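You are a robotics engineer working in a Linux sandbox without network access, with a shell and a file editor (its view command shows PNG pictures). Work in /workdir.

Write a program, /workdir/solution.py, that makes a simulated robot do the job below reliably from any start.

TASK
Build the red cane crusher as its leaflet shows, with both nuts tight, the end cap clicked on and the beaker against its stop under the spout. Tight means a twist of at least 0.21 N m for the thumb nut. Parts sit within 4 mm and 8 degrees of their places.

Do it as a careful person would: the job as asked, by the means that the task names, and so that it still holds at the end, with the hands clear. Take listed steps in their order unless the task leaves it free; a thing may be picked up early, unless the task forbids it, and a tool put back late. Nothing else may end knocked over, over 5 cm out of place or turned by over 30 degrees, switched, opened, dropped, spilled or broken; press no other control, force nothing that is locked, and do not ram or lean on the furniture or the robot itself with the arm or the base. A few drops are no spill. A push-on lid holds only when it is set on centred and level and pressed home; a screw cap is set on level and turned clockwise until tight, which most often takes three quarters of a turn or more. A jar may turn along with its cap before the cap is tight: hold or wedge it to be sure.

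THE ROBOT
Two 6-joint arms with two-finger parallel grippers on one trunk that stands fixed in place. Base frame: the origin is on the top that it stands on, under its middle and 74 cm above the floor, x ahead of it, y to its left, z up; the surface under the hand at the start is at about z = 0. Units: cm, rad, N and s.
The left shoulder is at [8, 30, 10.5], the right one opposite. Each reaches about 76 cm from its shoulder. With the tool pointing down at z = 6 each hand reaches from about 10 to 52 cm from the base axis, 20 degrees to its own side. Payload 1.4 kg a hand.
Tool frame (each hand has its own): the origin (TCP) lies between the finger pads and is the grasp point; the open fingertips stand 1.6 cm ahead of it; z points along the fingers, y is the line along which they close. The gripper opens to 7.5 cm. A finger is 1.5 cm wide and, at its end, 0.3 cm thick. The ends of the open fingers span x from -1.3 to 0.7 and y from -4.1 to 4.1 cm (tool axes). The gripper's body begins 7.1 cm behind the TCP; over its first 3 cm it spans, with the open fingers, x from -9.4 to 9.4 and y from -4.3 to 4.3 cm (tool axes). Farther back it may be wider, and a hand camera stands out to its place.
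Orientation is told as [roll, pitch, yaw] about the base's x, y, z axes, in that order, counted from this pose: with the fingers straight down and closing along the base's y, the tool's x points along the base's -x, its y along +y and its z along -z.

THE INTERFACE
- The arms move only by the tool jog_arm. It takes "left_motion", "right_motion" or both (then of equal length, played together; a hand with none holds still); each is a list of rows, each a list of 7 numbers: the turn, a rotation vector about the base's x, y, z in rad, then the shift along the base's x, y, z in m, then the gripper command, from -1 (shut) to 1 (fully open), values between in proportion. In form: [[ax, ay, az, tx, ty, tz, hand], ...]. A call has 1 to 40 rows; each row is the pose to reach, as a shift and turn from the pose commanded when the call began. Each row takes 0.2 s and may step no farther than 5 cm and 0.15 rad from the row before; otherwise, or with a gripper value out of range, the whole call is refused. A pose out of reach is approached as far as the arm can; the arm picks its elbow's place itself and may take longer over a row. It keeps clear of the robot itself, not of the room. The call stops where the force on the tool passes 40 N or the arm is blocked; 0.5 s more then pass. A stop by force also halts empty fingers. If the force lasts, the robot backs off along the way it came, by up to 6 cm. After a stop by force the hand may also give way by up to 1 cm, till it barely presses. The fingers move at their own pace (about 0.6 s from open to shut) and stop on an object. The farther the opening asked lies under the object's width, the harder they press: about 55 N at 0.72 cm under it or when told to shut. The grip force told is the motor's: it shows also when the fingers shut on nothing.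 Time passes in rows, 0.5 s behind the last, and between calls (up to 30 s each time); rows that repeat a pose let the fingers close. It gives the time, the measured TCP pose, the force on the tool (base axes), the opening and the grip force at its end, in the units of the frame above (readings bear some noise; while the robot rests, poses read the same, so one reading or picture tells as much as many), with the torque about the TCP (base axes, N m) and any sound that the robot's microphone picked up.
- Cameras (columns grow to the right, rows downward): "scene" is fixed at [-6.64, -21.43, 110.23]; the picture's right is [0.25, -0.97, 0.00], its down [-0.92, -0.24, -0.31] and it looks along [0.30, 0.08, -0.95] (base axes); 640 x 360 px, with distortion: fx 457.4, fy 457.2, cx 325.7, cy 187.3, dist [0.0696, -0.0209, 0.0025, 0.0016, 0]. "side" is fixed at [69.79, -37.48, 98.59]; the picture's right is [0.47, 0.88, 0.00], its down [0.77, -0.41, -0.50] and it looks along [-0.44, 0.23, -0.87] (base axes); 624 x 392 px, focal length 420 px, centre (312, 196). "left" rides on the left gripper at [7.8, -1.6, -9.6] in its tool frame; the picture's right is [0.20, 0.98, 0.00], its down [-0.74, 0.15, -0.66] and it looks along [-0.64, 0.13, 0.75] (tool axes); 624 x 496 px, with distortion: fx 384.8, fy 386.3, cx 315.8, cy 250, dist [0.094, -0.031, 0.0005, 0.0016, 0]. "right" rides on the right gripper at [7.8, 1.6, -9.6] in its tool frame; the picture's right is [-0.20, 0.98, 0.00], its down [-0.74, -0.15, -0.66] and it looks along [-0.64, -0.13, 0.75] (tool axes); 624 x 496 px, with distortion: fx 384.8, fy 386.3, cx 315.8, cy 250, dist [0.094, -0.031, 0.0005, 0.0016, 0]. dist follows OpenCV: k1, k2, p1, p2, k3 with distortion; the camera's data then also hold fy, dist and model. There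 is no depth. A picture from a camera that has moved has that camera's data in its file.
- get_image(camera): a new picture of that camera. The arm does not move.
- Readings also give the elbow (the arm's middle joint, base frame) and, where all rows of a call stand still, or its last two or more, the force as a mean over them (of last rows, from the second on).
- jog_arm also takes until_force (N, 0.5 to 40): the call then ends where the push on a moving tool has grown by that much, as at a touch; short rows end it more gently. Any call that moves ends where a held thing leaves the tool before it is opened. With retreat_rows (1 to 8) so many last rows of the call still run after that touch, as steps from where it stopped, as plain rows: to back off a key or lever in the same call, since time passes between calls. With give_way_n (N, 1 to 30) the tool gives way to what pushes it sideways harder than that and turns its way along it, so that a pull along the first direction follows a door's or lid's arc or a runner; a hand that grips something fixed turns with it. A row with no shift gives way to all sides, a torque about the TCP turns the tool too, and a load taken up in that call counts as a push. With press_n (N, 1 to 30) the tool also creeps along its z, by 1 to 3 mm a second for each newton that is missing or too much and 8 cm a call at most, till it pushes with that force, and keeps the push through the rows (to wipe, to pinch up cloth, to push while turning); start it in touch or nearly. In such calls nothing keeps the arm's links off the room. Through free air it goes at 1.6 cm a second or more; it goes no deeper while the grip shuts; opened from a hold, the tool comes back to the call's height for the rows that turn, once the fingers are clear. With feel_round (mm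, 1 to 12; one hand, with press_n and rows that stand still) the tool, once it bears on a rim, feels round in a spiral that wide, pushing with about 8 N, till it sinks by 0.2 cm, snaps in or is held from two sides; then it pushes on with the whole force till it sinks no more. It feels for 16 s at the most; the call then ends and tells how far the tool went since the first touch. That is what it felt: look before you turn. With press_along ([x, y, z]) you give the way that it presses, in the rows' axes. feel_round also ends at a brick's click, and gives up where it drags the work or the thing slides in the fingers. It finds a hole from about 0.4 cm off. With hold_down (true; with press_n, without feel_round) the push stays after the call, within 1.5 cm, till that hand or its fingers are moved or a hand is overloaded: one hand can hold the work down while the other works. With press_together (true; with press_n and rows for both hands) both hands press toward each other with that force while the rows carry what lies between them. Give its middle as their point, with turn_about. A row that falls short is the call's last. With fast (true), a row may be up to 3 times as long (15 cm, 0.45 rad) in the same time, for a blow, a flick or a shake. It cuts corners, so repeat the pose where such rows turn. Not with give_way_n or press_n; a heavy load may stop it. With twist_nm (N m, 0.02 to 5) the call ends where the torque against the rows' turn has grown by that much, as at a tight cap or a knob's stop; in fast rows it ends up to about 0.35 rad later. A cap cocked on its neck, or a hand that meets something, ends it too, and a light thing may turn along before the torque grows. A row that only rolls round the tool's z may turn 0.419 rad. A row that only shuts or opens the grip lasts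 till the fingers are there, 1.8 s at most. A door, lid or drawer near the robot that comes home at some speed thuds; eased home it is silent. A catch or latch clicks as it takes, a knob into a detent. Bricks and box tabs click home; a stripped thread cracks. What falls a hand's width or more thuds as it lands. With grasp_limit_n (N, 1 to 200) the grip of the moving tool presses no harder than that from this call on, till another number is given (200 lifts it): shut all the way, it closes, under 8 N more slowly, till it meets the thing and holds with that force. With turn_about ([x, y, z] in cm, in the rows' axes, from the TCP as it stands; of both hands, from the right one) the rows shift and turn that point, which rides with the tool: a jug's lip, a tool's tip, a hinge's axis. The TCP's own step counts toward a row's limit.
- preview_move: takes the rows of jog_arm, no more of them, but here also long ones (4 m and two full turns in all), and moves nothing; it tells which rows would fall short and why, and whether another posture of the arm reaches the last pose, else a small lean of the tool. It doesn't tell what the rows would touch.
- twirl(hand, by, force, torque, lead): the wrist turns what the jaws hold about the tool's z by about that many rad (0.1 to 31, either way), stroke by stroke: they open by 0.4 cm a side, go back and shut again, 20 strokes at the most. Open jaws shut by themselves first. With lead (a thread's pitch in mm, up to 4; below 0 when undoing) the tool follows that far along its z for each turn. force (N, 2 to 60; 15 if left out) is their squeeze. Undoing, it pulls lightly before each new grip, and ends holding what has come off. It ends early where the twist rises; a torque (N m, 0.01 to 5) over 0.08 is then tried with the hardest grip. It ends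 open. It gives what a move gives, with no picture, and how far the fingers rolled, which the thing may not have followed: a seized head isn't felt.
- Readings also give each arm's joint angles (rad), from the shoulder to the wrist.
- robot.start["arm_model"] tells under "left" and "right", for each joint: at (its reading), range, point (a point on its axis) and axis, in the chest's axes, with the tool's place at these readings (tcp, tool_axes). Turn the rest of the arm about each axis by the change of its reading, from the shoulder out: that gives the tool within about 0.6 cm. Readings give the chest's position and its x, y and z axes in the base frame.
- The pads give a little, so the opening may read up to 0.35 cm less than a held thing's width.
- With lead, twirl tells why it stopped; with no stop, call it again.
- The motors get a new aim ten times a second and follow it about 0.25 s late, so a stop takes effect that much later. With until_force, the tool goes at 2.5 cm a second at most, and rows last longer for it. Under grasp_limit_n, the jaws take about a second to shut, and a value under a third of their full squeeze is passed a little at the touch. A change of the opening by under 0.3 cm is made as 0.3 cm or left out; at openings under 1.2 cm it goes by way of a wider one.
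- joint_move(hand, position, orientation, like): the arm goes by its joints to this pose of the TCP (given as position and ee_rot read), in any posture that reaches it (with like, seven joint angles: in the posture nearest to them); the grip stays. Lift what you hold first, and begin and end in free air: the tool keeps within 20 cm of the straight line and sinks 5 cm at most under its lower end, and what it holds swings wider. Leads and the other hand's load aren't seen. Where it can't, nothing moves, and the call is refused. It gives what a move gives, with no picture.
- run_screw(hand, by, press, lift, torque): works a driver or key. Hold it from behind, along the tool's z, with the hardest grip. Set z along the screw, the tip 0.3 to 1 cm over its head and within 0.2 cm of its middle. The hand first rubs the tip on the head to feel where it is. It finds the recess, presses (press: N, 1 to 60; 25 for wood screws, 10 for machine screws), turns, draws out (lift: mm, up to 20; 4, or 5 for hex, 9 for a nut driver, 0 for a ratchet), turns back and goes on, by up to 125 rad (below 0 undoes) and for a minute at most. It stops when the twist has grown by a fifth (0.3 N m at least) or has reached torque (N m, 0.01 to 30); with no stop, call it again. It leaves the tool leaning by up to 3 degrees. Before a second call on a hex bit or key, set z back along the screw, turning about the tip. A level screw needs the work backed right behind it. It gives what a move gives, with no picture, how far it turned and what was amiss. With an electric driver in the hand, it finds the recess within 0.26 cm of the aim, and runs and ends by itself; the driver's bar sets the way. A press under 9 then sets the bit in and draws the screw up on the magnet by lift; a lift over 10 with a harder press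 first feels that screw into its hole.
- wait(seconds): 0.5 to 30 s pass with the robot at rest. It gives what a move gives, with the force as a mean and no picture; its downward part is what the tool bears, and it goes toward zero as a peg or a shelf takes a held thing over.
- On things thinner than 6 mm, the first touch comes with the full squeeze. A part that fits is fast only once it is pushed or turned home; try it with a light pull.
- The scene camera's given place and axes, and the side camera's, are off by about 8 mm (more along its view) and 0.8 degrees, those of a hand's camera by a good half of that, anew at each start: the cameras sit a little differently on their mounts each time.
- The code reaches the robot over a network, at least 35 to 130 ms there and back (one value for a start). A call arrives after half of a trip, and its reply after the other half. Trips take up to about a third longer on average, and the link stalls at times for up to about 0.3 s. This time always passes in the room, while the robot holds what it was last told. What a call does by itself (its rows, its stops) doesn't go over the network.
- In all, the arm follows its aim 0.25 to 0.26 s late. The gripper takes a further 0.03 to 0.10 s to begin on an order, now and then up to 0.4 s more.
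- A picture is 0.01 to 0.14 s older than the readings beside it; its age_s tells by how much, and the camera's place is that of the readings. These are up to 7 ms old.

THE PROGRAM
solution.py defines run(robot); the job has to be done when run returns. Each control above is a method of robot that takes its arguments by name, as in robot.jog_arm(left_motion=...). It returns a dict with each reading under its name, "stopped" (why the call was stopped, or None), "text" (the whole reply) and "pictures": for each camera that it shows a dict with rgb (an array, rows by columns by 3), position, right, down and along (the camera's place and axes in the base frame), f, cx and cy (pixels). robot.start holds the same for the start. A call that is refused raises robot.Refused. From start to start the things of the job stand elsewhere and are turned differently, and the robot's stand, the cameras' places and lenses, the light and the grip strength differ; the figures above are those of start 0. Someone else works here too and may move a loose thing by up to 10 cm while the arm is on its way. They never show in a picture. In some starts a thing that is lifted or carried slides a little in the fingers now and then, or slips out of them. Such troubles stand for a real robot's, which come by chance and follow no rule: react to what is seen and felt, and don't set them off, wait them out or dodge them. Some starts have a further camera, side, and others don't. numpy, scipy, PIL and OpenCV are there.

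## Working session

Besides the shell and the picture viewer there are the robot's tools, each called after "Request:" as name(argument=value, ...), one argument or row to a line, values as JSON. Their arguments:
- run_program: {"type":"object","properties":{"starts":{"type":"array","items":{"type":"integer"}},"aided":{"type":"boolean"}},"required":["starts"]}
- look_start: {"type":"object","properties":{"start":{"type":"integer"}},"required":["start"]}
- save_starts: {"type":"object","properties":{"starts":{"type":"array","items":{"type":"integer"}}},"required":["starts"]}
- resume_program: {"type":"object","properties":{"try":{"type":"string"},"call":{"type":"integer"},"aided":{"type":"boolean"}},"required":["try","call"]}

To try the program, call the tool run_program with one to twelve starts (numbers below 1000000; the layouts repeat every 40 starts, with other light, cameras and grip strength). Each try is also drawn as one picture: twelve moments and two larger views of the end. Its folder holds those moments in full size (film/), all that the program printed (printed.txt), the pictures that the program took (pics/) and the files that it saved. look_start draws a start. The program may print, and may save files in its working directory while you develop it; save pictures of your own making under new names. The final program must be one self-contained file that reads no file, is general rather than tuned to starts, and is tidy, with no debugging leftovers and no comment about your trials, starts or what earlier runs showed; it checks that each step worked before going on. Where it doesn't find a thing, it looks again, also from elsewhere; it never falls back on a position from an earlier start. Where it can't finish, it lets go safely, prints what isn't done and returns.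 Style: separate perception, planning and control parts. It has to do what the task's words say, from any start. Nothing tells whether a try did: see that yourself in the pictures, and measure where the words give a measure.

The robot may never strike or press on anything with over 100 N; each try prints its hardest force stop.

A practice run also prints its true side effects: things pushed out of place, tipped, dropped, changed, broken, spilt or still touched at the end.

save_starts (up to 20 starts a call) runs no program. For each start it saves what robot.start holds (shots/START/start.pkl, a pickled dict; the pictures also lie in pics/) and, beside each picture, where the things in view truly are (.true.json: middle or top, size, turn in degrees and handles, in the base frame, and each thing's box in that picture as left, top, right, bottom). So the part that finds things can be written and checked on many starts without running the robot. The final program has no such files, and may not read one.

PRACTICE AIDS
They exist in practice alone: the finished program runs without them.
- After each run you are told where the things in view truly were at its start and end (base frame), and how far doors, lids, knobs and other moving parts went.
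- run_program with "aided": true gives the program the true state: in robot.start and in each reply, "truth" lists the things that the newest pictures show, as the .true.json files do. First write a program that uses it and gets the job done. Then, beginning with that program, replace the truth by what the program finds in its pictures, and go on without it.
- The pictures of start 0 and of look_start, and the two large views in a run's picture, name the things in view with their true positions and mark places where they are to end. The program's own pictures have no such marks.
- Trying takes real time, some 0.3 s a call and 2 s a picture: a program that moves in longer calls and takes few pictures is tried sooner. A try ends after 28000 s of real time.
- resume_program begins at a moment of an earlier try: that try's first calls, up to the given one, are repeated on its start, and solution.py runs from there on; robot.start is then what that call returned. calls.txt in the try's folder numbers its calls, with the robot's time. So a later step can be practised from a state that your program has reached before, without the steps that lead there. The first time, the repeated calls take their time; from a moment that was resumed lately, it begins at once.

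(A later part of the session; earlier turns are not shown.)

```bash
cd /workdir && ls tmp/G*.pkl | tr -dc '0-9\n' | sort -n | tr '\n' ' '; time ./fk.sh 1 3 5 7 9 13 15 17 19 21; cat tmp/e5.py mk.sh keep.sh; df -h /workdir | tail -1
```

```text
0 1 2 3 4 5 6 7 8 9 10 11 12 13 14 15 16 17 18 19 20 21 22 23 24 25 26 27 30 34 37 1 legs 19 sim 670 cpu 51 carry 1200 high 916 FAIL 17:no crank is to be found
3 legs 19 sim 702 cpu 58 carry 1142 high 569 FAIL 13:no thumb nut is to be found
5 legs 20 sim 698 cpu 45 carry 1250 high 949 FAIL 17:no crank is to be found
7 legs 20 sim 763 cpu 58 carry 1054 high 485
9 legs 21 sim 812 cpu 65 carry 1211 high 553
13 legs 22 sim 786 cpu 75 carry 1220 high 598
15 legs 19 sim 689 cpu 60 carry 1211 high 937 FAIL 16:no gear is to be found FAIL 17:no crank is to be found FAIL 18:no end cap is to be found
17 legs 22 sim 836 cpu 72 carry 1262 high 631
19 legs 21 sim 742 cpu 77 carry 1192 high 612
21 legs 23 sim 801 cpu 86 carry 1233 high 573
def run(robot): full(robot)
#!/bin/bash
# mk.sh FILE : dev build; the sources, the dev driver and FILE in one file
cd /workdir
(echo "import os;os.environ['OMP_NUM_THREADS']='1';os.environ['OPENBLAS_NUM_THREADS']='1'"; cat src/*.py; echo; cat dev/devrun.py; echo "log=devlog;cv2.setNumThreads(1);np.set_printoptions(precision=2,suppress=True,linewidth=200)"; cat $1) > solution.py
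python3 -m py_compile solution.py
#!/bin/bash
for d in /workdir/runs/$1_start*; do [ -d $d/pics ] && mkdir -p $d/keep && cp -l $d/pics/*.png $d/keep/; done; true
/dev/vda        252G  7.5G   74G  10% /
real	5m51.585s
user	10m5.942s
sys	0m34.278s
```

```bash
cd /workdir && ./mk.sh tmp/e5.py && cp -r src bak/src_ctx13b
```

```text
(no output)
```

Request:
run_program(
  starts=[73,75,79,78,41,45,55,43],
  aided=true,
)

```text
start 73: the program ran to its end; ended at 2517 s after 1239 calls; force stops 0; side effects: none; picture: runs/029_start73/film.png
truly, at the start (base frame, cm): crusher base middle [23.7, 2.9, 9.3], turned 101.0 degrees; juice beaker middle [31.6, 21.4, 3.6], turned -134.0 degrees; brass bush middle [18.3, 28.1, 2.1], turned -90.0 degrees; brass bush middle [29.0, 51.2, 0.9], turned -155.0 degrees; brass bush middle [41.7, 51.4, 0.9], turned 110.0 degrees; brass bush middle [44.8, 37.3, 2.1], turned 173.0 degrees; brass bush middle [33.6, 33.0, 2.1], turned 88.0 degrees; brass bush middle [42.7, 19.6, 2.1], turned 174.0 degrees; long roll middle [40.0, 33.5, 8.6], turned -90.0 degrees; short roll middle [22.9, 35.4, 6.9], turned -30.0 degrees; short roll middle [40.0, 25.0, 7.1], turned -90.0 degrees; spacer sleeve middle [33.4, -35.3, 5.4], turned -93.0 degrees; spacer sleeve middle [33.1, -41.1, 5.4], turned -93.0 degrees; top plate middle [41.1, -30.6, 2.6], turned -93.0 degrees; gear middle [27.7, -20.3, 2.2], turned -93.0 degrees; gear middle [27.2, -28.8, 2.2], turned -93.0 degrees
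truly, at the end (base frame, cm): crusher base middle [23.7, 2.9, 9.3], turned 101.0 degrees; juice beaker middle [29.2, 3.9, 4.2], turned -178.0 degrees; brass bush middle [21.5, 5.7, 9.1], turned 177.0 degrees; brass bush middle [21.5, 5.7, 16.9], turned 78.0 degrees; brass bush middle [22.7, -0.4, 9.1], turned 35.0 degrees; brass bush middle [18.9, 1.9, 9.1], turned 144.0 degrees; long roll middle [19.0, 2.1, 15.6], turned -157.0 degrees; short roll middle [22.7, -0.4, 14.1], turned -106.0 degrees; short roll middle [21.5, 5.7, 14.1], turned -122.0 degrees; spacer sleeve middle [22.2, -5.7, 12.1], turned 9.0 degrees; spacer sleeve middle [19.0, 10.4, 12.1], turned 16.0 degrees; top plate middle [20.5, 2.3, 16.7], turned 101.0 degrees; gear middle [19.0, 2.2, 18.8], turned -105.0 degrees; gear middle [21.5, 5.7, 18.8], turned 19.0 degrees; gear middle [22.7, -0.4, 18.8], turned 174.0 degrees; crusher crank middle [18.0, 6.7, 22.8], turned 102.0 degrees
20 done | 5 troubles, 345 pics, real 4852 cpu 272 sim 2517

start 75: the program ran to its end; ended at 1841 s after 922 calls; force stops 0; side effects: none; picture: runs/029_start75/film.png
truly, at the start (base frame, cm): crusher base middle [30.0, 13.2, 9.3], turned -22.0 degrees; juice beaker middle [32.8, 33.3, 3.6], turned 85.0 degrees; brass bush middle [16.8, 58.4, 0.9], turned -111.0 degrees; brass bush middle [40.4, 31.6, 2.1], turned -169.0 degrees; brass bush middle [17.6, 49.2, 2.1], turned 104.0 degrees; brass bush middle [25.6, 53.8, 2.1], turned 171.0 degrees; brass bush middle [23.7, 30.0, 2.1], turned 52.0 degrees; brass bush middle [34.9, 39.0, 2.1], turned -170.0 degrees; long roll middle [25.5, 38.0, 8.4], turned 35.0 degrees; short roll middle [40.0, 52.0, 7.1], turned -90.0 degrees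; short roll middle [16.2, 33.7, 5.7], turned -83.0 degrees; spacer sleeve middle [31.3, -24.2, 5.4], turned -96.0 degrees; spacer sleeve middle [30.7, -29.9, 5.4], turned -96.0 degrees; top plate middle [39.4, -19.8, 2.6], turned -96.0 degrees; gear middle [26.5, -8.8, 2.2], turned -96.0 degrees; gear middle [25.6, -17.3, 2.2], turned -96.0 degrees
truly, at the end (base frame, cm): crusher base middle [30.0, 13.2, 9.3], turned -22.0 degrees; juice beaker middle [27.9, 8.0, 4.2], turned 167.0 degrees; brass bush middle [27.7, 15.8, 16.9], turned 98.0 degrees; brass bush middle [31.8, 17.6, 16.9], turned 84.0 degrees; brass bush middle [33.5, 13.4, 16.9], turned 113.0 degrees; brass bush middle [31.8, 17.6, 9.1], turned 106.0 degrees; brass bush middle [27.7, 15.8, 9.1], turned 128.0 degrees; long roll middle [31.8, 17.6, 15.6], turned -10.0 degrees; short roll middle [27.7, 15.8, 14.1], turned 176.0 degrees; short roll middle [33.4, 13.4, 14.1], turned 177.0 degrees; spacer sleeve middle [38.8, 13.1, 12.1], turned -51.0 degrees; spacer sleeve middle [23.6, 19.3, 12.1], turned -69.0 degrees; top plate middle [31.2, 16.1, 16.7], turned -22.0 degrees; gear middle [31.8, 17.6, 18.8], turned -48.0 degrees; gear middle [33.4, 13.5, 18.8], turned -46.0 degrees; gear middle [27.7, 15.8, 18.8], turned -39.0 degrees
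20 done | 1 troubles, 239 pics, real 3901 cpu 183 sim 1841

start 79: the program ran to its end; ended at 2045 s after 967 calls; force stops 0; side effects: none; picture: runs/029_start79/film.png
truly, at the start (base frame, cm): crusher base middle [27.8, 3.5, 9.3], turned -158.0 degrees; juice beaker middle [22.2, 20.8, 3.6], turned -171.0 degrees; brass bush middle [17.1, 34.0, 2.1], turned 137.0 degrees; brass bush middle [42.9, 46.7, 1.1], turned 81.0 degrees; brass bush middle [33.1, 20.3, 2.1], turned -151.0 degrees; brass bush middle [40.9, 30.1, 2.1], turned -174.0 degrees; brass bush middle [16.4, 21.6, 2.1], turned 87.0 degrees; brass bush middle [43.8, 24.7, 2.1], turned 11.0 degrees; long roll middle [34.7, 28.3, 8.4], turned 125.0 degrees; short roll middle [30.3, 55.7, 2.1], turned -172.0 degrees; short roll middle [22.3, 28.1, 6.9], turned -150.0 degrees; spacer sleeve middle [34.5, -31.3, 5.4], turned -85.0 degrees; spacer sleeve middle [34.9, -37.1, 5.4], turned -85.0 degrees; top plate middle [41.5, -25.5, 2.6], turned -85.0 degrees; gear middle [26.8, -17.2, 2.2], turned -85.0 degrees; gear middle [26.2, -31.1, 2.2], turned -136.0 degrees
truly, at the end (base frame, cm): crusher base middle [27.8, 3.5, 9.3], turned -158.0 degrees; juice beaker middle [25.6, 8.7, 4.2], turned 173.0 degrees; brass bush middle [31.3, 3.1, 16.9], turned 160.0 degrees; brass bush middle [25.5, 0.8, 16.9], turned 20.0 degrees; brass bush middle [29.7, -1.0, 9.1], turned 166.0 degrees; brass bush middle [29.6, -0.9, 16.9], turned 170.0 degrees; brass bush middle [25.5, 0.8, 9.1], turned 145.0 degrees; brass bush middle [31.3, 3.2, 9.1], turned -49.0 degrees; long roll middle [29.6, -0.9, 15.6], turned 75.0 degrees; short roll middle [31.3, 3.1, 14.1], turned -57.0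 degrees; short roll middle [25.5, 0.8, 14.1], turned 157.0 degrees; spacer sleeve middle [36.6, 3.5, 12.1], turned -111.0 degrees; spacer sleeve middle [21.4, -2.5, 12.1], turned -53.0 degrees; top plate middle [29.0, 0.5, 16.7], turned -158.0 degrees; gear middle [29.5, -1.0, 18.8], turned -18.0 degrees; gear middle [25.5, 0.8, 18.8], turned -136.0 degrees
20 done | 1 troubles, 265 pics, real 4086 cpu 253 sim 2045

start 78: the program ran to its end; ended at 2422 s after 1118 calls; force stops 0; side effects: none; picture: runs/029_start78/film.png
truly, at the start (base frame, cm): crusher base middle [31.4, 2.8, 9.3], turned -105.0 degrees; juice beaker middle [29.7, 22.6, 3.6], turned 122.0 degrees; brass bush middle [20.2, 24.9, 2.1], turned 87.0 degrees; brass bush middle [35.0, 43.7, 2.1], turned 165.0 degrees; brass bush middle [24.3, 36.5, 2.1], turned 71.0 degrees; brass bush middle [37.5, 21.9, 2.1], turned -22.0 degrees; brass bush middle [32.5, 30.4, 2.1], turned -117.0 degrees; brass bush middle [31.2, 52.2, 0.9], turned 93.0 degrees; long roll middle [40.0, 33.5, 8.6], turned -90.0 degrees; short roll middle [23.4, 46.1, 6.9], turned -28.0 degrees; short roll middle [54.5, 44.6, 2.4], turned -90.0 degrees; spacer sleeve middle [34.3, -33.3, 5.4], turned -91.0 degrees; spacer sleeve middle [34.2, -39.1, 5.4], turned -91.0 degrees; top plate middle [41.9, -28.2, 2.6], turned -91.0 degrees; gear middle [28.1, -18.5, 2.2], turned -91.0 degrees; gear middle [18.8, -33.4, 2.2], turned 19.0 degrees
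truly, at the end (base frame, cm): crusher base middle [31.4, 2.8, 9.3], turned -105.0 degrees; juice beaker middle [25.9, 4.3, 4.2], turned -132.0 degrees; brass bush middle [36.1, 1.5, 9.1], turned 120.0 degrees; brass bush middle [32.1, -0.6, 16.9], turned 131.0 degrees; brass bush middle [36.1, 1.5, 16.9], turned 65.0 degrees; brass bush middle [33.7, 5.3, 16.9], turned -155.0 degrees; long roll middle [36.1, 1.5, 15.6], turned -136.0 degrees; short roll middle [32.2, -0.6, 14.1], turned -124.0 degrees; short roll middle [33.7, 5.3, 14.1], turned -41.0 degrees; spacer sleeve middle [36.6, 9.9, 12.1], turned 82.0 degrees; spacer sleeve middle [32.3, -5.9, 12.1], turned -68.0 degrees; top plate middle [34.5, 2.0, 16.7], turned -105.0 degrees; gear middle [36.2, 1.4, 18.8], turned -69.0 degrees; gear middle [33.7, 5.3, 18.8], turned -3.0 degrees; gear middle [32.2, -0.7, 18.8], turned -102.0 degrees; crusher crank middle [35.0, -2.9, 22.9], turned -104.0 degrees
20 done | 5 troubles, 309 pics, real 4564 cpu 276 sim 2422

start 41: the program ran to its end; ended at 2741 s after 1232 calls; force stops 0; side effects: none; picture: runs/029_start41/film.png
truly, at the start (base frame, cm): crusher base middle [24.8, -6.5, 9.3], turned 25.0 degrees; juice beaker middle [25.8, 16.0, 3.6], turned -90.0 degrees; brass bush middle [31.7, 36.9, 2.1], turned 14.0 degrees; brass bush middle [20.6, 27.5, 2.1], turned -24.0 degrees; brass bush middle [20.2, 14.1, 2.1], turned 16.0 degrees; brass bush middle [42.5, 16.6, 2.1], turned -96.0 degrees; brass bush middle [33.9, 22.4, 2.1], turned -56.0 degrees; brass bush middle [15.3, 18.0, 0.9], turned 40.0 degrees; long roll middle [42.4, 30.9, 8.4], turned -63.0 degrees; short roll middle [41.9, 37.4, 6.9], turned -4.0 degrees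; short roll middle [36.5, 14.6, 6.9], turned 171.0 degrees; spacer sleeve middle [33.5, -42.7, 5.4], turned -90.0 degrees; spacer sleeve middle [33.5, -48.5, 5.4], turned -90.0 degrees; top plate middle [41.0, -37.5, 2.6], turned -90.0 degrees; gear middle [27.0, -28.0, 2.2], turned -90.0 degrees; gear middle [27.0, -36.5, 2.2], turned -90.0 degrees
truly, at the end (base frame, cm): crusher base middle [24.8, -6.5, 9.3], turned 25.0 degrees; juice beaker middle [27.3, -11.6, 4.2], turned -32.0 degrees; brass bush middle [21.3, -6.3, 16.9], turned 128.0 degrees; brass bush middle [26.9, -3.8, 16.9], turned -129.0 degrees; brass bush middle [22.6, -2.1, 9.1], turned -66.0 degrees; brass bush middle [21.3, -6.3, 9.1], turned -155.0 degrees; brass bush middle [22.7, -2.1, 16.9], turned -171.0 degrees; brass bush middle [26.9, -3.7, 9.1], turned 142.0 degrees; long roll middle [22.6, -2.1, 15.6], turned -133.0 degrees; short roll middle [26.8, -3.8, 14.1], turned -115.0 degrees; short roll middle [21.3, -6.3, 14.1], turned 173.0 degrees; spacer sleeve middle [16.0, -7.1, 12.1], turned -38.0 degrees; spacer sleeve middle [30.8, 0.0, 12.1], turned -13.0 degrees; top plate middle [23.4, -3.6, 16.7], turned 25.0 degrees; gear middle [22.6, -2.1, 18.8], turned 27.0 degrees; gear middle [26.8, -3.7, 18.8], turned 34.0 degrees
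20 done | 12 troubles, 328 pics, real 5260 cpu 299 sim 2741

start 45: the program ran to its end; ended at 3136 s after 1272 calls; force stops 0; side effects: none; picture: runs/029_start45/film.png
truly, at the start (base frame, cm): crusher base middle [26.8, -7.3, 9.3], turned -92.0 degrees; juice beaker middle [29.8, 17.1, 3.6], turned -14.0 degrees; brass bush middle [18.6, 35.5, 2.1], turned 77.0 degrees; brass bush middle [16.7, 13.9, 2.1], turned -11.0 degrees; brass bush middle [18.6, 21.4, 2.1], turned -138.0 degrees; brass bush middle [19.5, 29.8, 2.1], turned -173.0 degrees; brass bush middle [25.2, 24.3, 2.1], turned 45.0 degrees; brass bush middle [23.5, 12.3, 2.1], turned -177.0 degrees; long roll middle [46.4, 12.7, 2.1], turned 72.0 degrees; short roll middle [39.7, 29.4, 6.9], turned 119.0 degrees; short roll middle [31.3, 10.1, 5.7], turned -101.0 degrees; spacer sleeve middle [31.0, -42.8, 5.4], turned -89.0 degrees; spacer sleeve middle [31.1, -48.6, 5.4], turned -89.0 degrees; top plate middle [38.5, -37.5, 2.6], turned -89.0 degrees; gear middle [24.4, -28.1, 2.2], turned -89.0 degrees; gear middle [24.5, -36.6, 2.2], turned -89.0 degrees
truly, at the end (base frame, cm): crusher base middle [26.8, -7.3, 9.3], turned -92.0 degrees; juice beaker middle [21.2, -7.1, 4.2], turned -175.0 degrees; brass bush middle [28.4, -10.5, 16.9], turned -75.0 degrees; brass bush middle [28.3, -10.5, 9.1], turned -71.0 degrees; brass bush middle [28.5, -4.3, 9.1], turned 161.0 degrees; brass bush middle [28.5, -4.3, 16.9], turned 60.0 degrees; brass bush middle [31.8, -7.5, 16.9], turned 19.0 degrees; brass bush middle [31.7, -7.5, 9.1], turned 148.0 degrees; long roll middle [31.8, -7.6, 15.6], turned 96.0 degrees; short roll middle [28.4, -4.3, 14.1], turned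 74.0 degrees; short roll middle [28.4, -10.5, 14.1], turned -117.0 degrees; spacer sleeve middle [30.3, 0.8, 12.1], turned 5.0 degrees; spacer sleeve middle [29.9, -15.6, 12.1], turned -6.0 degrees; top plate middle [30.1, -7.4, 16.7], turned -92.0 degrees; gear middle [31.8, -7.5, 18.8], turned -106.0 degrees; gear middle [28.4, -4.3, 18.8], turned -58.0 degrees
20 done | 1 troubles, 396 pics, real 5696 cpu 681 sim 3136

start 55: the program ran to its end; ended at 646 s after 291 calls; force stops 0; side effects: crush roll0 is still touched; picture: runs/029_start55/film.png
truly, at the start (base frame, cm): crusher base middle [26.5, -5.9, 9.3], turned -25.0 degrees; juice beaker middle [26.5, 14.0, 3.6], turned -90.0 degrees; brass bush middle [15.9, 26.0, 0.9], turned -170.0 degrees; brass bush middle [29.8, 26.5, 2.1], turned -90.0 degrees; brass bush middle [21.4, 33.1, 2.1], turned 96.0 degrees; brass bush middle [27.0, 37.2, 2.1], turned 1.0 degrees; brass bush middle [45.2, 8.6, 1.0], turned 1.0 degrees; long roll middle [49.6, 24.6, 2.1], turned -31.0 degrees; short roll middle [44.9, 25.8, 3.3], turned 177.0 degrees; short roll middle [33.2, 12.6, 6.9], turned 96.0 degrees; spacer sleeve middle [33.9, -43.4, 5.4], turned -93.0 degrees; spacer sleeve middle [33.6, -49.1, 5.4], turned -93.0 degrees; top plate middle [41.7, -38.6, 2.6], turned -93.0 degrees; gear middle [28.2, -28.3, 2.2], turned -93.0 degrees; gear middle [27.6, -38.4, 2.2], turned -98.0 degrees; gear middle [25.6, -51.1, 2.2], turned 115.0 degrees
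truly, at the end (base frame, cm): crusher base middle [26.5, -5.9, 9.3], turned -25.0 degrees; juice beaker middle [26.5, 14.0, 3.6], turned -90.0 degrees; brass bush middle [15.9, 26.0, 0.9], turned -170.0 degrees; brass bush middle [28.5, -1.5, 9.1], turned -88.0 degrees; brass bush middle [29.9, -5.8, 9.1], turned -46.0 degrees; brass bush middle [31.3, 42.0, 0.9], turned 3.0 degrees; brass bush middle [24.3, -3.2, 9.1], turned -51.0 degrees; brass bush middle [45.2, 8.6, 1.0], turned 1.0 degrees; long roll middle [14.0, -21.3, 2.2], turned -133.0 degrees; short roll middle [47.0, 26.0, 2.1], turned -5.0 degrees; short roll middle [33.2, 12.6, 6.9], turned 96.0 degrees; spacer sleeve middle [33.9, -43.4, 5.4], turned -93.0 degrees; spacer sleeve middle [33.6, -49.1, 5.4], turned -93.0 degrees; top plate middle [41.7, -38.6, 2.6], turned -93.0 degrees; gear middle [28.2, -28.3, 2.2], turned -93.0 degrees; gear middle [27.6, -38.4, 2.2], turned -98.0 degrees
3 the right arm stopped on its way (right hand out of reach, approached as far as the arm can) | 15 troubles, 116 pics, real 1184 cpu 210 sim 646

start 43: the program ran to its end; ended at 2741 s after 1243 calls; force stops 0; side effects: none; picture: runs/029_start43/film.png
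truly, at the start (base frame, cm): crusher base middle [28.2, 4.1, 9.3], turned -91.0 degrees; juice beaker middle [27.0, 30.5, 3.6], turned 79.0 degrees; brass bush middle [28.0, 46.3, 2.1], turned 34.0 degrees; brass bush middle [41.1, 32.7, 2.2], turned -24.0 degrees; brass bush middle [26.3, 22.7, 2.1], turned 54.0 degrees; brass bush middle [16.1, 43.6, 2.1], turned 161.0 degrees; brass bush middle [16.4, 27.6, 2.1], turned -100.0 degrees; brass bush middle [16.2, 37.5, 2.1], turned -53.0 degrees; long roll middle [47.5, 35.2, 2.2], turned -175.0 degrees; short roll middle [29.7, 39.3, 6.9], turned -37.0 degrees; short roll middle [35.0, 22.0, 6.9], turned -114.0 degrees; spacer sleeve middle [33.5, -32.7, 5.4], turned -90.0 degrees; spacer sleeve middle [33.5, -38.5, 5.4], turned -90.0 degrees; top plate middle [41.0, -27.5, 2.6], turned -90.0 degrees; gear middle [27.9, -33.8, 2.2], turned 95.0 degrees; gear middle [27.0, -26.5, 2.2], turned -90.0 degrees
truly, at the end (base frame, cm): crusher base middle [28.2, 4.1, 9.3], turned -91.0 degrees; juice beaker middle [22.4, 4.1, 4.2], turned 173.0 degrees; brass bush middle [29.7, 1.0, 16.9], turned -23.0 degrees; brass bush middle [29.9, 7.3, 16.9], turned -39.0 degrees; brass bush middle [33.1, 4.1, 9.1], turned 70.0 degrees; brass bush middle [29.7, 1.0, 9.1], turned -153.0 degrees; long roll middle [33.1, 4.1, 15.6], turned -152.0 degrees; short roll middle [29.9, 7.3, 14.1], turned -107.0 degrees; short roll middle [29.7, 1.0, 14.1], turned -152.0 degrees; spacer sleeve middle [31.6, 12.3, 12.1], turned -14.0 degrees; spacer sleeve middle [31.3, -4.1, 12.1], turned -66.0 degrees; top plate middle [31.4, 4.1, 16.7], turned -91.0 degrees; gear middle [29.7, 1.0, 18.8], turned 92.0 degrees; gear middle [33.1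, 4.1, 18.8], turned -47.0 degrees; gear middle [29.9, 7.3, 18.8], turned 124.0 degrees; crusher crank middle [34.7, -48.1, 3.3], turned -137.0 degrees
20 done | 11 troubles, 350 pics, real 5886 cpu 357 sim 2741
```

```bash
cd /workdir && ./keep.sh 029; ls runs | tail -20; wc -l src/*.py; ./tr.sh 029 170 | head -80
```

```text
027_start22
027_start28
027_start29
027_start31
028_start0
028_start12
028_start18
028_start22
028_start31
028_start32
028_start36
028_start38
029_start41
029_start43
029_start45
029_start55
029_start73
029_start75
029_start78
029_start79
   211 src/a_geom.py
   156 src/b_arm.py
   262 src/c_shape.py
   294 src/d_sight.py
   147 src/e_calib.py
   476 src/f_find.py
   138 src/g_track.py
   224 src/h_path.py
   377 src/h_plan.py
   131 src/i_drive.py
   136 src/j_hands.py
   165 src/j_scout.py
   369 src/k_work.py
   160 src/l_build.py
  3246 total
-- 029_start41
 1 4: short roll has slipped from fingers; 1 9: bush is not where it was; 1 11: left arm stopped on its way (stopped in row 16 (left hand): held thing left tool; commande

-- 029_start43
 8 13: left arm stopped on its way (left hand out of reach, approached as far as arm can); 1 18: right arm stopped on its way (right hand out of reach, approached as far 

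-- 029_start45
 1 missing ['gear']; 1 15: no gear is to be found;

-- 029_start55
 1 3: long roll is not where it was; 14 3: right arm stopped on its way (right hand out of reach, approached as far as arm can);

-- 029_start73
 1 16: gear is not where it was; 1 18: right arm stopped on its way (right hand out of reach, approached as far as arm can); 1 18: right arm stopped on its way (stopped i

-- 029_start75
 1 7: sleeve does not go in;

-- 029_start78
 1 0: bush is not where it was; 1 5: left arm stopped on its way (stopped in row 31 (left hand): held thing left tool; commanded pose is now measured one); 2 13: thumb nu

-- 029_start79
 1 11: bush is not where it was;
```

```bash
cd /workdir && cat src/l_build.py && cat lg.sh && grep -n "crank\|VERIFY" runs/029_start43/log.txt | cut -c1-220 | tail -40
```

```text
# ======================================================================================================================
# Control: the job
# ======================================================================================================================

class Builder(Worker):
    """Works through the leaflet's steps, checks each, and sets right what goes wrong."""

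    def __init__(self, robot):
        super().__init__(robot)
        self.done, self.leg, self.misses = 0, None, 0
        self.turns_left, self.aligned = 8, False

    def build(self):
        self.survey()
        for seat in SEATS:
            self.persist(seat)
            self.done += 1

    def persist(self, seat, patience=15):
        """Does a seat's step, again and again if need be."""
        while True:
            try:
                self.complete(seat)
                break
            except Trouble as trouble:
                log("TROUBLE", trouble)
                patience -= 5 if isinstance(trouble, Lost) else 1
                if patience <= 0:
                    raise
                self.recover()
        for arm in self.arms.values():
            arm.failed_in.clear()

    def complete(self, seat):
        self.fill(seat)
        part = self.scene.fitted(seat)
        if seat.kind is NUT:
            Screwing(self, part).tighten()
        if seat.kind in (CRANK, CAP):
            self.align_crank()
        if seat.kind is CAP and "pop" in self.drive.sounds:
            part.loosen(part.frame.world())
            raise Trouble("the end cap has come off")

    def fill(self, seat):
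        """Gets a part into a seat, by way of the table where no one hold will do."""
        for _ in range(7):
            if self.scene.fitted(seat):
                return
            if not self.held:
                leg = self.choose_leg(seat)
                log("LEG", SEATS.index(seat), leg.part.kind.name, leg.hand, leg.part.middle(), np.arctan2(-leg.hold[2, 0], -leg.hold[2, 2]) / DEG, leg.grip.point, leg.rest is not None, leg.drag, leg.effort)
                self.leg, self.misses = leg, 0
                self.pick(leg)
            (hand, part), = self.held.items()
            if self.leg.drag is not None:
                self.let_go(hand)
                self.withdraw(hand)
            elif self.misses % 3 == 2 or self.leg.grip.slack:
                self.put_aside(hand)
            elif self.leg.rest:
                self.put(hand, [self.leg.rest])
            elif self.leg.then:
                log("PASS", self.leg.then.hand, self.leg.then.grip.point, np.arctan2(-self.leg.then.hold[2, 0], -self.leg.then.hold[2, 2]) / DEG)
                self.hand_over(self.leg.then)
                self.leg, self.misses = self.leg.then, 0
            else:
                Fitting(self, hand, seat).insert()
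                self.confirm(part)
        raise Trouble(f"the {seat.kind.name} does not get to its seat")

    def choose_leg(self, seat):
        """The first leg towards a seat. If there is none, one of the parts for it is to be looked at afresh."""
        self.retrieve(seat.kind)
        try:
            return plan_leg(self.arms, self.scene, seat)
        except Trouble:
            for part in self.scene.loose(seat.kind)[:1]:
                self.forget(part)
            raise

    def confirm(self, part):
        """Checks that a part sits in its seat. If it does not, it counts as loose or as lost."""
        scene, seat = self.scene, part.seat

        def look_closely():
            self.check_base()
            part.sit(seat, scene.base)
            return find_in_seat(scene, part, self.view(part, (17, 28), 3))

        at = find_in_seat(scene, part, [self.drive.picture(hand) for hand in HANDS])
        if at is None or not sits_well(seat, at):
            at = look_closely()
        if at is None:
            self.forget(part)
            self.retrieve(part.kind)
            if part.kind not in scene.missing():
                raise Trouble(f"the {part.kind.name} has fallen from its seat")
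            scene.parts.append(part)
            at = look_closely()
        if at is None:
            self.forget(part)
            raise Lost(f"the {part.kind.name} is not to be seen in its seat")
        part.loosen(scene.base.frame.at @ at)
        if not sits_well(seat, at):
            raise Trouble(f"the {part.kind.name} does not sit well")
        part.sit(seat, scene.base, 0.25)

    def align_crank(self):
        """Turns the crank if it does not point as the leaflet shows."""
        scene, crank = self.scene, next(part for part in self.scene.parts if part.kind is CRANK)
        while True:
            at, seat = find_in_seat(scene, crank, self.view(crank, (22, 34))), crank.seat
            self.aligned = at is not None and abs(yaw_of(at)) < 3.5 * DEG
            if self.aligned or not self.turns_left:
                return
            self.turns_left -= 1
            if at is not None:
                turn = np.clip(-yaw_of(at), -0.8, 0.8)
                turns = turn_about(carry(scene.base.frame.at, seat.place), rot_about(Z, np.linspace(0, turn, 12)))
                leg = Handling(self.arms, scene, crank).turning_leg(turns[[0, 6, -1]] @ crank.frame.world())
                log("TURN", turn / DEG, leg.hand, leg.grip.point)
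                self.take(leg)
                try:
                    self.drive.play(leg.hand, self.arms[leg.hand].joints_for(turns @ self.drive.tool(leg.hand)))
                finally:
                    self.let_go(leg.hand).sit(seat, scene.base, 0.5)
                self.withdraw(leg.hand)

    def recover(self):
        """Takes stock after a step that failed."""
        if self.tried:
            self.arms[self.tried[0]].failed_in.append(self.tried[1])
        self.tried, self.misses, self.floor = None, self.misses + 1, 0.0
        with contextlib.suppress(Trouble):
            for hand in HANDS:
                if hand in self.held and not self.holds(hand):
                    self.forget(self.let_go(hand))
                self.withdraw(hand)
            self.check_base()

    def leave(self):
        """Sets down what is held and takes the hands clear."""
        for hand in HANDS:
            with contextlib.suppress(Trouble):
                if hand in self.held:
                    self.put_aside(hand)
            with contextlib.suppress(Trouble):
                self.park(hand)


def run(robot):
    builder = Builder(robot)
    try:
        builder.build()
    except Trouble as trouble:
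        print(f"Stopped: {trouble}. Not done:", ", ".join(seat.kind.name for seat in SEATS[builder.done:]))
    builder.leave()
#!/bin/bash
# lg.sh RUN FROM TO : log between the LEG lines of two seats, compact
awk -v a="LEG $2 " -v b="LEG $3 " 'index($0,a)==1{p=1} index($0,b)==1{p=0} p' /workdir/runs/$1/log.txt | grep -v -E "${4:-^XXX}" | sed -e 's/  */ /g;s/\[ /[/g;s/ \]/]/g' | cut -c1-${5:-170}
68:VERIFY bush 0.66 158.34 [0.02 0.02 0.12] [ 0.12 -0.79] 111.98
88:VERIFY bush 0.64 138.27 [-0.03  0.02  0.07] [ 0.34 -0.83] 26.33
108:VERIFY bush 0.76 165.23 [-0.08 -0.01  0.09] [ 0.31 -0.29] -22.32
128:VERIFY long roll 0.68 241.12 [-0.01 -0.15  0.3 ] [0.3  0.45] 146.57
148:VERIFY short roll 0.59 281.72 [-0.02 -0.06  0.14] [-0.52  0.52] 44.72
168:VERIFY short roll 0.73 284.98 [-0.04  0.03  0.16] [-0.27  0.52] 19.17
194:VERIFY sleeve 0.84 124.8 [0.02 0.01 0.02] [ 0.44 -0.13] 150.47
219:VERIFY sleeve 0.79 123.58 [-0.07  0.11 -0.04] [ 0.24 -0.22] 130.82
257:VERIFY top plate 0.88 431.25 [-0.03  0.05  0.06] [0.11 0.28] 0.22
281:VERIFY bush 0.6 104.98 [-0.07 -0.09  0.14] [0.57 0.28] 34.36
303:VERIFY bush 0.69 132.12 [-0.05  0.02  0.15] [-0.2   0.66] 37.66
325:VERIFY bush 0.72 58.0 [-0.    0.05  0.13] [ 0.65 -0.14] 165.03
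345:VERIFY thumb nut 0.76 131.21 [-0.03 -0.11 -0.03] [0.49 0.38] 142.26
459:VERIFY thumb nut 0.79 196.55 [ 0.03 -0.03  0.03] [ 0.23 -0.04] 128.6
507:VERIFY gear 0.56 316.83 [-0.02 -0.09  0.13] [-0.38  0.26] 114.84
536:VERIFY gear 0.58 353.88 [-0.12  0.07  0.11] [0.29 0.33] 108.54
565:VERIFY gear 0.62 349.33 [-0.07  0.08  0.09] [-0.08  0.37] -96.82
568:plan crank 2.6 12.9
569:LEG 17 crank right [ 26.36 -12.55   2.8 ] -90.0 (8.8, 0, 4.2) True None 15.5
570:sighted crank [0.01 0.03 0.29] 0.73
571:sighted crank [ 0.14 -0.14 -0.05] 0.71
573:closed crank 0.04 52.7
576:plan crank 3.2 3.3
577:LEG 17 crank right [ 26.   -19.93   2.61] -60.0 (8.8, 0, 4.2) False None 6.51
578:sighted crank [-0.01  0.03  0.07] 0.74
579:sighted crank [ 0.01 -0.02 -0.03] 0.73
581:closed crank 0.04 52.5
596:VERIFY crank 0.81 415.08 [ 0.06 -0.14 -0.  ] [3.28 0.96] -0.65
601:VERIFY crank 0.77 383.16 [ 0.07 -0.15 -0.03] [3.62 1.37] -0.35
769:VERIFY end cap 0.68 95.35 [-0.    0.1   0.05] [ 0.58 -0.27] -140.01
775:VERIFY crank 0.17 268.65 [ 0.05 -0.   -0.01] [ 5.07 -0.3 ] -1.7
780:VERIFY crank 0.21 177.54 [ 0.01  0.1  -0.07] [-4.46 -1.34] 175.16
785:VERIFY crank 0.18 235.68 [0.01 0.01 0.42] [ 2.06 -2.93] -71.3
790:VERIFY crank 0.16 132.63 [ 0.09 -0.03 -0.09] [0.39 5.24] 106.79
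795:VERIFY crank 0.24 291.46 [-0.04 -0.02  0.03] [3.72 2.32] 20.91
800:VERIFY crank 0.23 110.98 [-0.08  0.05 -0.16] [-2.67 -0.98] -148.73
806:VERIFY crank 0.26 322.4 [-0.04  0.07 -0.07] [ 5.05 -0.47] 3.37
811:VERIFY crank 0.22 210.03 [0.12 0.   0.18] [-1.54 -2.33] -114.3
816:VERIFY crank 0.22 234.18 [ 0.05  0.07 -0.16] [ 4.16 -0.42] 1.62
837:VERIFY beaker 0.61 228.81 [ 0.12 -0.15  0.06] [-0.34  1.34] 173.73
```

```bash
cd /workdir && sed -n '568,840p' runs/029_start43/log.txt | sed -e 's/  */ /g;s/\[ /[/g;s/ \]/]/g' | cut -c1-150 | awk 'NR<=215' | grep -v "^sighted\|^view" | head -170
```

```text
plan crank 2.6 12.9
LEG 17 crank right [26.36 -12.55 2.8] -90.0 (8.8, 0, 4.2) True None 15.5
at grasp [-0.04 0. -0.04]
closed crank 0.04 52.7
hold 0.72 [0.31 -0.48 0.04 0.11 -0.02 0.02]
put [0.07 -0.06 -0.07]
plan crank 3.2 3.3
LEG 17 crank right [26. -19.93 2.61] -60.0 (8.8, 0, 4.2) False None 6.51
at grasp [-0.2 0.17 0.03]
closed crank 0.04 52.5
hold 0.69 [0.2 -0.27 -0.05 -0.17 0.03 0.06]
side view 0.96 17
hold 0.86 [-0.33 -0.1 -0.05 -0. 0.01 0.03]
measure r 0.67/464 l 0.65/1121 held r 0.86/190 held l 0.84/166 bias [0.09 -1.01 0.09 -0.12 -0.05 -0.23] [0.14 -0.27 0.1 -0.1 -0.07 -0.02]
 v067
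off [0.14 0.4 3.29] tilt [-0.48 -0.92] yaw -0.19
to go [3.29 3.3 3.28 3.28]
peck 2.8 2.04 [0.17 -0.07 0.] [-0.2, 1.0, -0.7] 2.24
slide 0.24 0.38 [-0.01 -0.06 0.] [0.9, 2.1, 0.8]
slide -0.25 -0.11 [0.11 -0.07 0.] [-0.3, 1.3, -0.4]
measure l 0.66/1363 r 0.65/1171 bias [0.13 -0.18 -0.01 -0.06 -0.09 -0.04] [0.13 -0.24 0. 0.14 0.02 -0.11]
 v068
measure l 0.66/1366 r 0.65/1146 bias [0.06 -0.01 -0.01 -0.01 -0.03 -0.01] [0.09 -0.05 0.02 -0.01 -0.04 -0.07]
 v069
VERIFY crank 0.81 415.08 [0.06 -0.14 -0.] [3.28 0.96] -0.65
measure r 0.60/1396 r 0.63/1442 bias [-0.21 0.26 -0.14 0.06 0.1 -0.06] [0.15 0.43 0.21 0.13 -0.08 0.04]
 v070
measure r 0.60/1385 r 0.64/1436 bias [0.07 0.02 -0.06 -0.03 -0.01 -0.05] [0.06 0.22 -0.05 0.05 -0.01 0.05]
 v071
VERIFY crank 0.77 383.16 [0.07 -0.15 -0.03] [3.62 1.37] -0.35
== checkpoint 985 s18 t=2148 cpu=293
real 4759
plan end cap 2.0 2.3
LEG 18 end cap right [20.12 -38.15 1.83] 45.0 (0, 0, 0.75) False None 4.31
 ! 988 jog_arm [('right hand out of reach, approached as far as the arm can', "row 4 (row 4: the arm would meet the robot's body; short by 1.1 cm and 
TROUBLE the right arm stopped on its way (right hand out of reach, approached as far as the arm can)
miss left [0.31 0.65 -0.41 0.02 0.47 -0.21] [-1.2, 1.3, -2.6]
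measure l 0.58/1165 l 0.59/1462 bias [0.23 0.44 -0.16 0.13 -0.01 -0.09] [0.07 0.01 0.08 -0.11 -0.06 -0.12]
 v072
plan end cap 2.1 2.3
LEG 18 end cap right [20.21 -37.99 1.81] 45.0 (0, 0, 0.75) False None 4.36
at grasp [-0.2 -0.02 -0.1]
closed end cap -0.15 44.7
hold 0.66 [-0.07 0.6 0.07 -0.01 -0.03 -0.03]
side view 0.81 23
hold 0.62 [-0.06 11.74 0.08 0.03 -0. 0.39]
measure r 0.68/504 l 0.60/855 held r 0.54/50 held l 0.03/17 bias [-0. 0.13 -0.04 -0.03 0. 0.] [-0.16 0.08 -0.16 -0.03 0.04 -0.15]
 v073
off [-0.13 0.39 2.28] tilt [-7.16 8.65] yaw -157.49
to go [2.24 2.41 2.32 2.15]
peck 0.78 0.3 [0.41 0.17 0.] [1.0, 1.5, 2.3] 2.25
hold 0.61 [-0.03 0.24 0.04 0.01 -0. -0.]
measure r 0.65/807 l 0.60/808 held r 0.56/48 held l 0.08/22 bias [0.01 0.13 -0.05 0.06 0.07 0.02] [-0.16 0.08 -0.16 -0.03 0. -0.14]
 v074
off [-0.2 0.45 0.39] tilt [0.9 -0.15] yaw -157.99
to go [0.4 0.38 0.38 0.4]
slide -0.25 0.25 [0.37 0.25 0.] [1.8, 1.9, 1.3]
press 6 -0.13 [0.34 -0.06 0.] [2.5, 1.7, 5.0] []
press 9 -0.36 [0.16 -0.17 0.] [1.7, 1.0, 6.4] []
press 12 -0.5 [0.08 -0.19 0.] [3.0, 2.7, 11.7] []
press 15 -0.69 [0.03 -0.26 0.] [3.1, 3.9, 15.7] []
press 18 -1.05 [-0.05 -0.29 0.] [3.1, 2.7, 16.9] []
press 21 -1.27 [-0.03 -0.35 0.] [5.7, 4.6, 18.4] []
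 ! 1019 jog_arm [('stopped', 'stopped in row 3 (right hand): the arm was blocked; the commanded pose is now the measured one')]
press 24 0.85 [1.13 1.11 -0.] [-0.6, 1.3, 6.2] []
 ! 1020 jog_arm [('stopped', 'stopped in row 6 (right hand): the arm was blocked; the commanded pose is now the measured one')]
press 27 -0.61 [1.62 1.48 -0.] [0.9, 1.7, 2.2] []
 ! 1021 jog_arm [('stopped', 'stopped in row 7 (right hand): the arm was blocked; the commanded pose is now the measured one')]
press 30 -1.14 [1.84 1.78 -0.] [0.7, -0.8, 0.8] []
 ! 1022 jog_arm [('stopped', 'stopped in row 7 (right hand): the arm was blocked; the commanded pose is now the measured one')]
press 33 -0.98 [2.14 1.88 0.] [0.5, 0.2, 0.7] []
 ! 1023 jog_arm [('stopped', 'stopped in row 7 (right hand): the arm was blocked; the commanded pose is now the measured one')]
press 36 -1.86 [1.99 1.6 0.] [2.0, 0.3, 3.2] []
 ! 1024 jog_arm [('stopped', 'stopped in row 7 (right hand): the arm was blocked; the commanded pose is now the measured one')]
press 39 -2.15 [1.98 1.51 0.] [0.6, -0.1, 1.8] []
 ! 1025 jog_arm [('stopped', 'stopped in row 7 (right hand): the arm was blocked; the commanded pose is now the measured one')]
press 42 -2.06 [2.12 1.63 0.] [0.1, -0.8, 0.8] []
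 ! 1026 jog_arm [('stopped', 'stopped in row 7 (right hand): the arm was blocked (hand on something outside); the commanded pose is now the measured o
press 45 -2.27 [2.03 1.54 0.] [-0.1, 0.5, 0.8] []
 ! 1027 jog_arm [('stopped', 'stopped in row 7 (right hand): the arm was blocked (hand on something outside); the commanded pose is now the measured o
press 48 -2.69 [2.14 1.65 0.] [0.9, 0.3, 2.1] []
 ! 1028 jog_arm [('stopped', 'stopped in row 7 (right hand): the arm was blocked (hand on something outside); the commanded pose is now the measured o
press 51 -2.74 [2.14 1.7 0.] [0.4, -0.3, 1.4] []
 in fitting: the end cap does not snap on
TROUBLE the end cap does not snap on
miss right [4.07 -2.98 -0.78 1.02 0.96 1.66] [0.3, -0.3, -2.8]
measure l 0.52/1319 l 0.56/1413 bias [-0.07 0.07 -0.23 -0.03 0. -0.2] [-0.07 -0.07 0.02 0.05 0.01 -0.17]
 v075
hold 0.62 [-0.2 -3.23 0.29 -0.38 -0. -0.59]
side view 0.8 139
hold 0.59 [0.02 0.23 -0.02 0.06 -0. 0.04]
measure r 0.45/248 l 0.41/1050 held r 0.00/0 held l 0.12/20 bias [-0.15 -0.24 0.08 0.08 -0.02 0.06] [0.02 -0.05 -0.28 -0.05 -0. -0.12]
 v076
off [0.15 -0.01 2.59] tilt [-0.11 0.28] yaw -108.75
to go [2.59 2.59 2.59 2.59]
peck 0.78 0.95 [0.11 0.14 -0.] [0.2, -0.6, 6.6] 2.27
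hold 0.57 [0.05 0.04 -0.07 0.03 -0. 0.02]
measure r 0.55/372 l 0.40/1051 held r 0.00/0 held l 0.05/22 bias [-0.07 -0.18 0.35 0.01 0.05 0.05] [0.08 0.07 -0.38 -0.03 -0. -0.04]
 v077
off [-0.19 0.08 1.42] tilt [2.18 -0.65] yaw -108.36
to go [1.42 1.4 1.42 1.45]
peck 0.78 1.04 [0.22 0.34 -0.] [1.0, -1.3, 7.3] 2.27
hold 0.58 [0.08 0.15 -0.11 0.07 0. 0.05]
measure r 0.58/248 l 0.41/1043 held r 0.00/0 held l 0.21/19 bias [0.07 -0.14 0.18 0.07 0.04 0.02] [0.08 0.11 -0.36 -0.03 -0.02 -0.01]
 v078
off [-0.34 0.44 1.43] tilt [2.7 -1.25] yaw -108.26
to go [1.43 1.4 1.44 1.47]
peck 0.78 1.0 [-0.02 0.23 -0.] [0.6, -2.2, 7.4] 2.27
hold 0.55 [-0.02 0.44 0.03 0.06 0. 0.05]
measure r 0.52/432 l 0.42/1028 held r 0.00/0 held l 0.12/20 bias [-0.04 -0.06 0.14 -0.05 0.04 0.04] [0.09 0.13 -0.36 -0.01 -0.01 -0.02]
 v079
off [-0.12 -0.03 1.22] tilt [1.76 -1.02] yaw -108.02
to go [1.22 1.2 1.23 1.25]
peck 0.78 0.99 [0.29 0.22 0.] [1.3, -0.8, 6.5] 2.27
hold 0.55 [0.04 0.25 -0.06 0.04 0. 0.03]
measure r 0.56/225 l 0.42/1047 held r 0.00/0 held l 0.11/20 bias [0.03 -0. 0.21 -0.02 0.07 0.01] [0.11 0.12 -0.31 -0.03 -0.04 -0.]
 v080
off [-0.11 0.41 1.39] tilt [2.48 -1.12] yaw -107.2
to go [1.39 1.36 1.39 1.42]
peck 0.78 1.0 [0.02 0.43 -0.] [-0.5, -1.4, 5.9] 2.27
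hold 0.56 [-0.01 0.3 0.02 0.08 0. 0.06]
measure r 0.57/231 l 0.43/1038 held r 0.00/0 held l 0.22/19 bias [-0.04 -0.09 0.12 -0.04 0.04 0.08] [0.09 0.12 -0.28 -0.01 -0.05 0.]
 v081
off [-0.39 0.23 1.48] tilt [1.54 -0.91] yaw -107.31
to go [1.48 1.46 1.49 1.5]
peck 0.78 0.99 [0.12 0.26 -0.] [1.3, -2.0, 6.7] 2.27
hold 0.54 [0.03 0.19 -0.05 0.04 -0. 0.03]
measure r 0.54/180 l 0.42/1036 held r 0.00/0 held l 0.13/21 bias [0.11 -0.05 0.18 0. -0.01 0.05] [0.08 0.11 -0.19 -0.01 -0.03 0.]
 v082
off [-0.14 0.38 1.49] tilt [2.2 -0.99] yaw -106.44
to go [1.49 1.46 1.5 1.52]
peck 0.78 0.99 [0.31 0.45 -0.] [0.0, 0.1, 5.5] 2.27
 in fitting: the end cap does not go in
TROUBLE the end cap does not go in
miss left [0.21 -0.26 -0.66 0.53 0.11 -0.02] [0.1, -1.1, 1.1]
measure l 0.53/1158 l 0.47/1448 bias [-0.02 -0.01 -0.22 -0.08 -0.03 -0.08] [0.17 0.17 -0.05 0.09 0.03 -0.04]
 v083
hold 0.64 [-0.21 0.17 0.29 0.06 -0. 0.04]
put [0.08 0.09 -0.06]
inspect [38. -45.9 1.2] 3 3 end cap 12.38 0.45
miss left [0.26 0.47 -0.29 0.46 0.29 0.13] [-0.9, 1.4, 0.6]
ok end cap [41.2 -45.12 0.98] 243 1.14 180
plan end cap 1.6 8.3
LEG 18 end cap right [41.2 -45.12 0.98] -142.5 (0, 0, 0.75) True None 9.85
at grasp [-0.27 0.15 -0.09]
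closed end cap -0.22 42.1
hold 0.74 [0.02 -0.03 -0.02 -0.03 0. -0.04]
put [0.3 -0.11 -0.01]
inspect [26. -19.9 2.4] 3 3 end cap 141.12 1.11
ok end cap [26.39 -19.64 2.4] 141 1.11 90
plan end cap 0.6 2.7
LEG 18 end cap right [26.39 -19.64 2.4] 67.5 (0, 0, 0.75) False None 3.38
at grasp [-0.3 0.1 -0.17]
closed end cap -0.15 46.3
hold 0.66 [0. 0.14 -0.01 -0.01 -0.01 -0.03]
side view 0.87 136
miss left [0.05 -0.52 -0.33 0.22 0.09 0.39] [-1.2, 0.3, 0.2]
hold 0.68 [0.03 -0.32 -0.08 -0. -0. -0.01]
measure r 0.23/236 l 0.38/902 held r 0.65/74 held l 0.90/10 bias [0.22 0.07 -0.05 -0.01 0.06 0.04] [0.08 0.18 0.01 -0.02 -0.05 0.02]
 v084
off [-0.02 0.06 2.64] tilt [0.6 -0.71] yaw -138.9
to go [2.64 2.63 2.64 2.65]
peck 0.78 0.74 [0.36 0.2 0.] [0.8, 2.0, 2.2] 2.25
hold 0.61 [-0.04 -0.13 0.08 0.05 -0.01 -0.09]
measure r 0.50/491 l 0.38/881 held r 0.57/77 held l 0.60/21 bias [0.34 0.12 0.05 0.01 0.09 0.01] [0.01 -0.27 0.02 -0.07 -0.11 -0.12]
 v085
off [-0.06 0.46 1.19] tilt [0.82 -0.94] yaw -139.08
to go [1.19 1.17 1.19 1.2]
peck 0.78 0.64 [0.28 0.28 0.] [-0.4, -1.0, 3.8] 2.25
hold 0.69 [-0.03 -0.15 0.08 0.03 0.01 -0.05]
```

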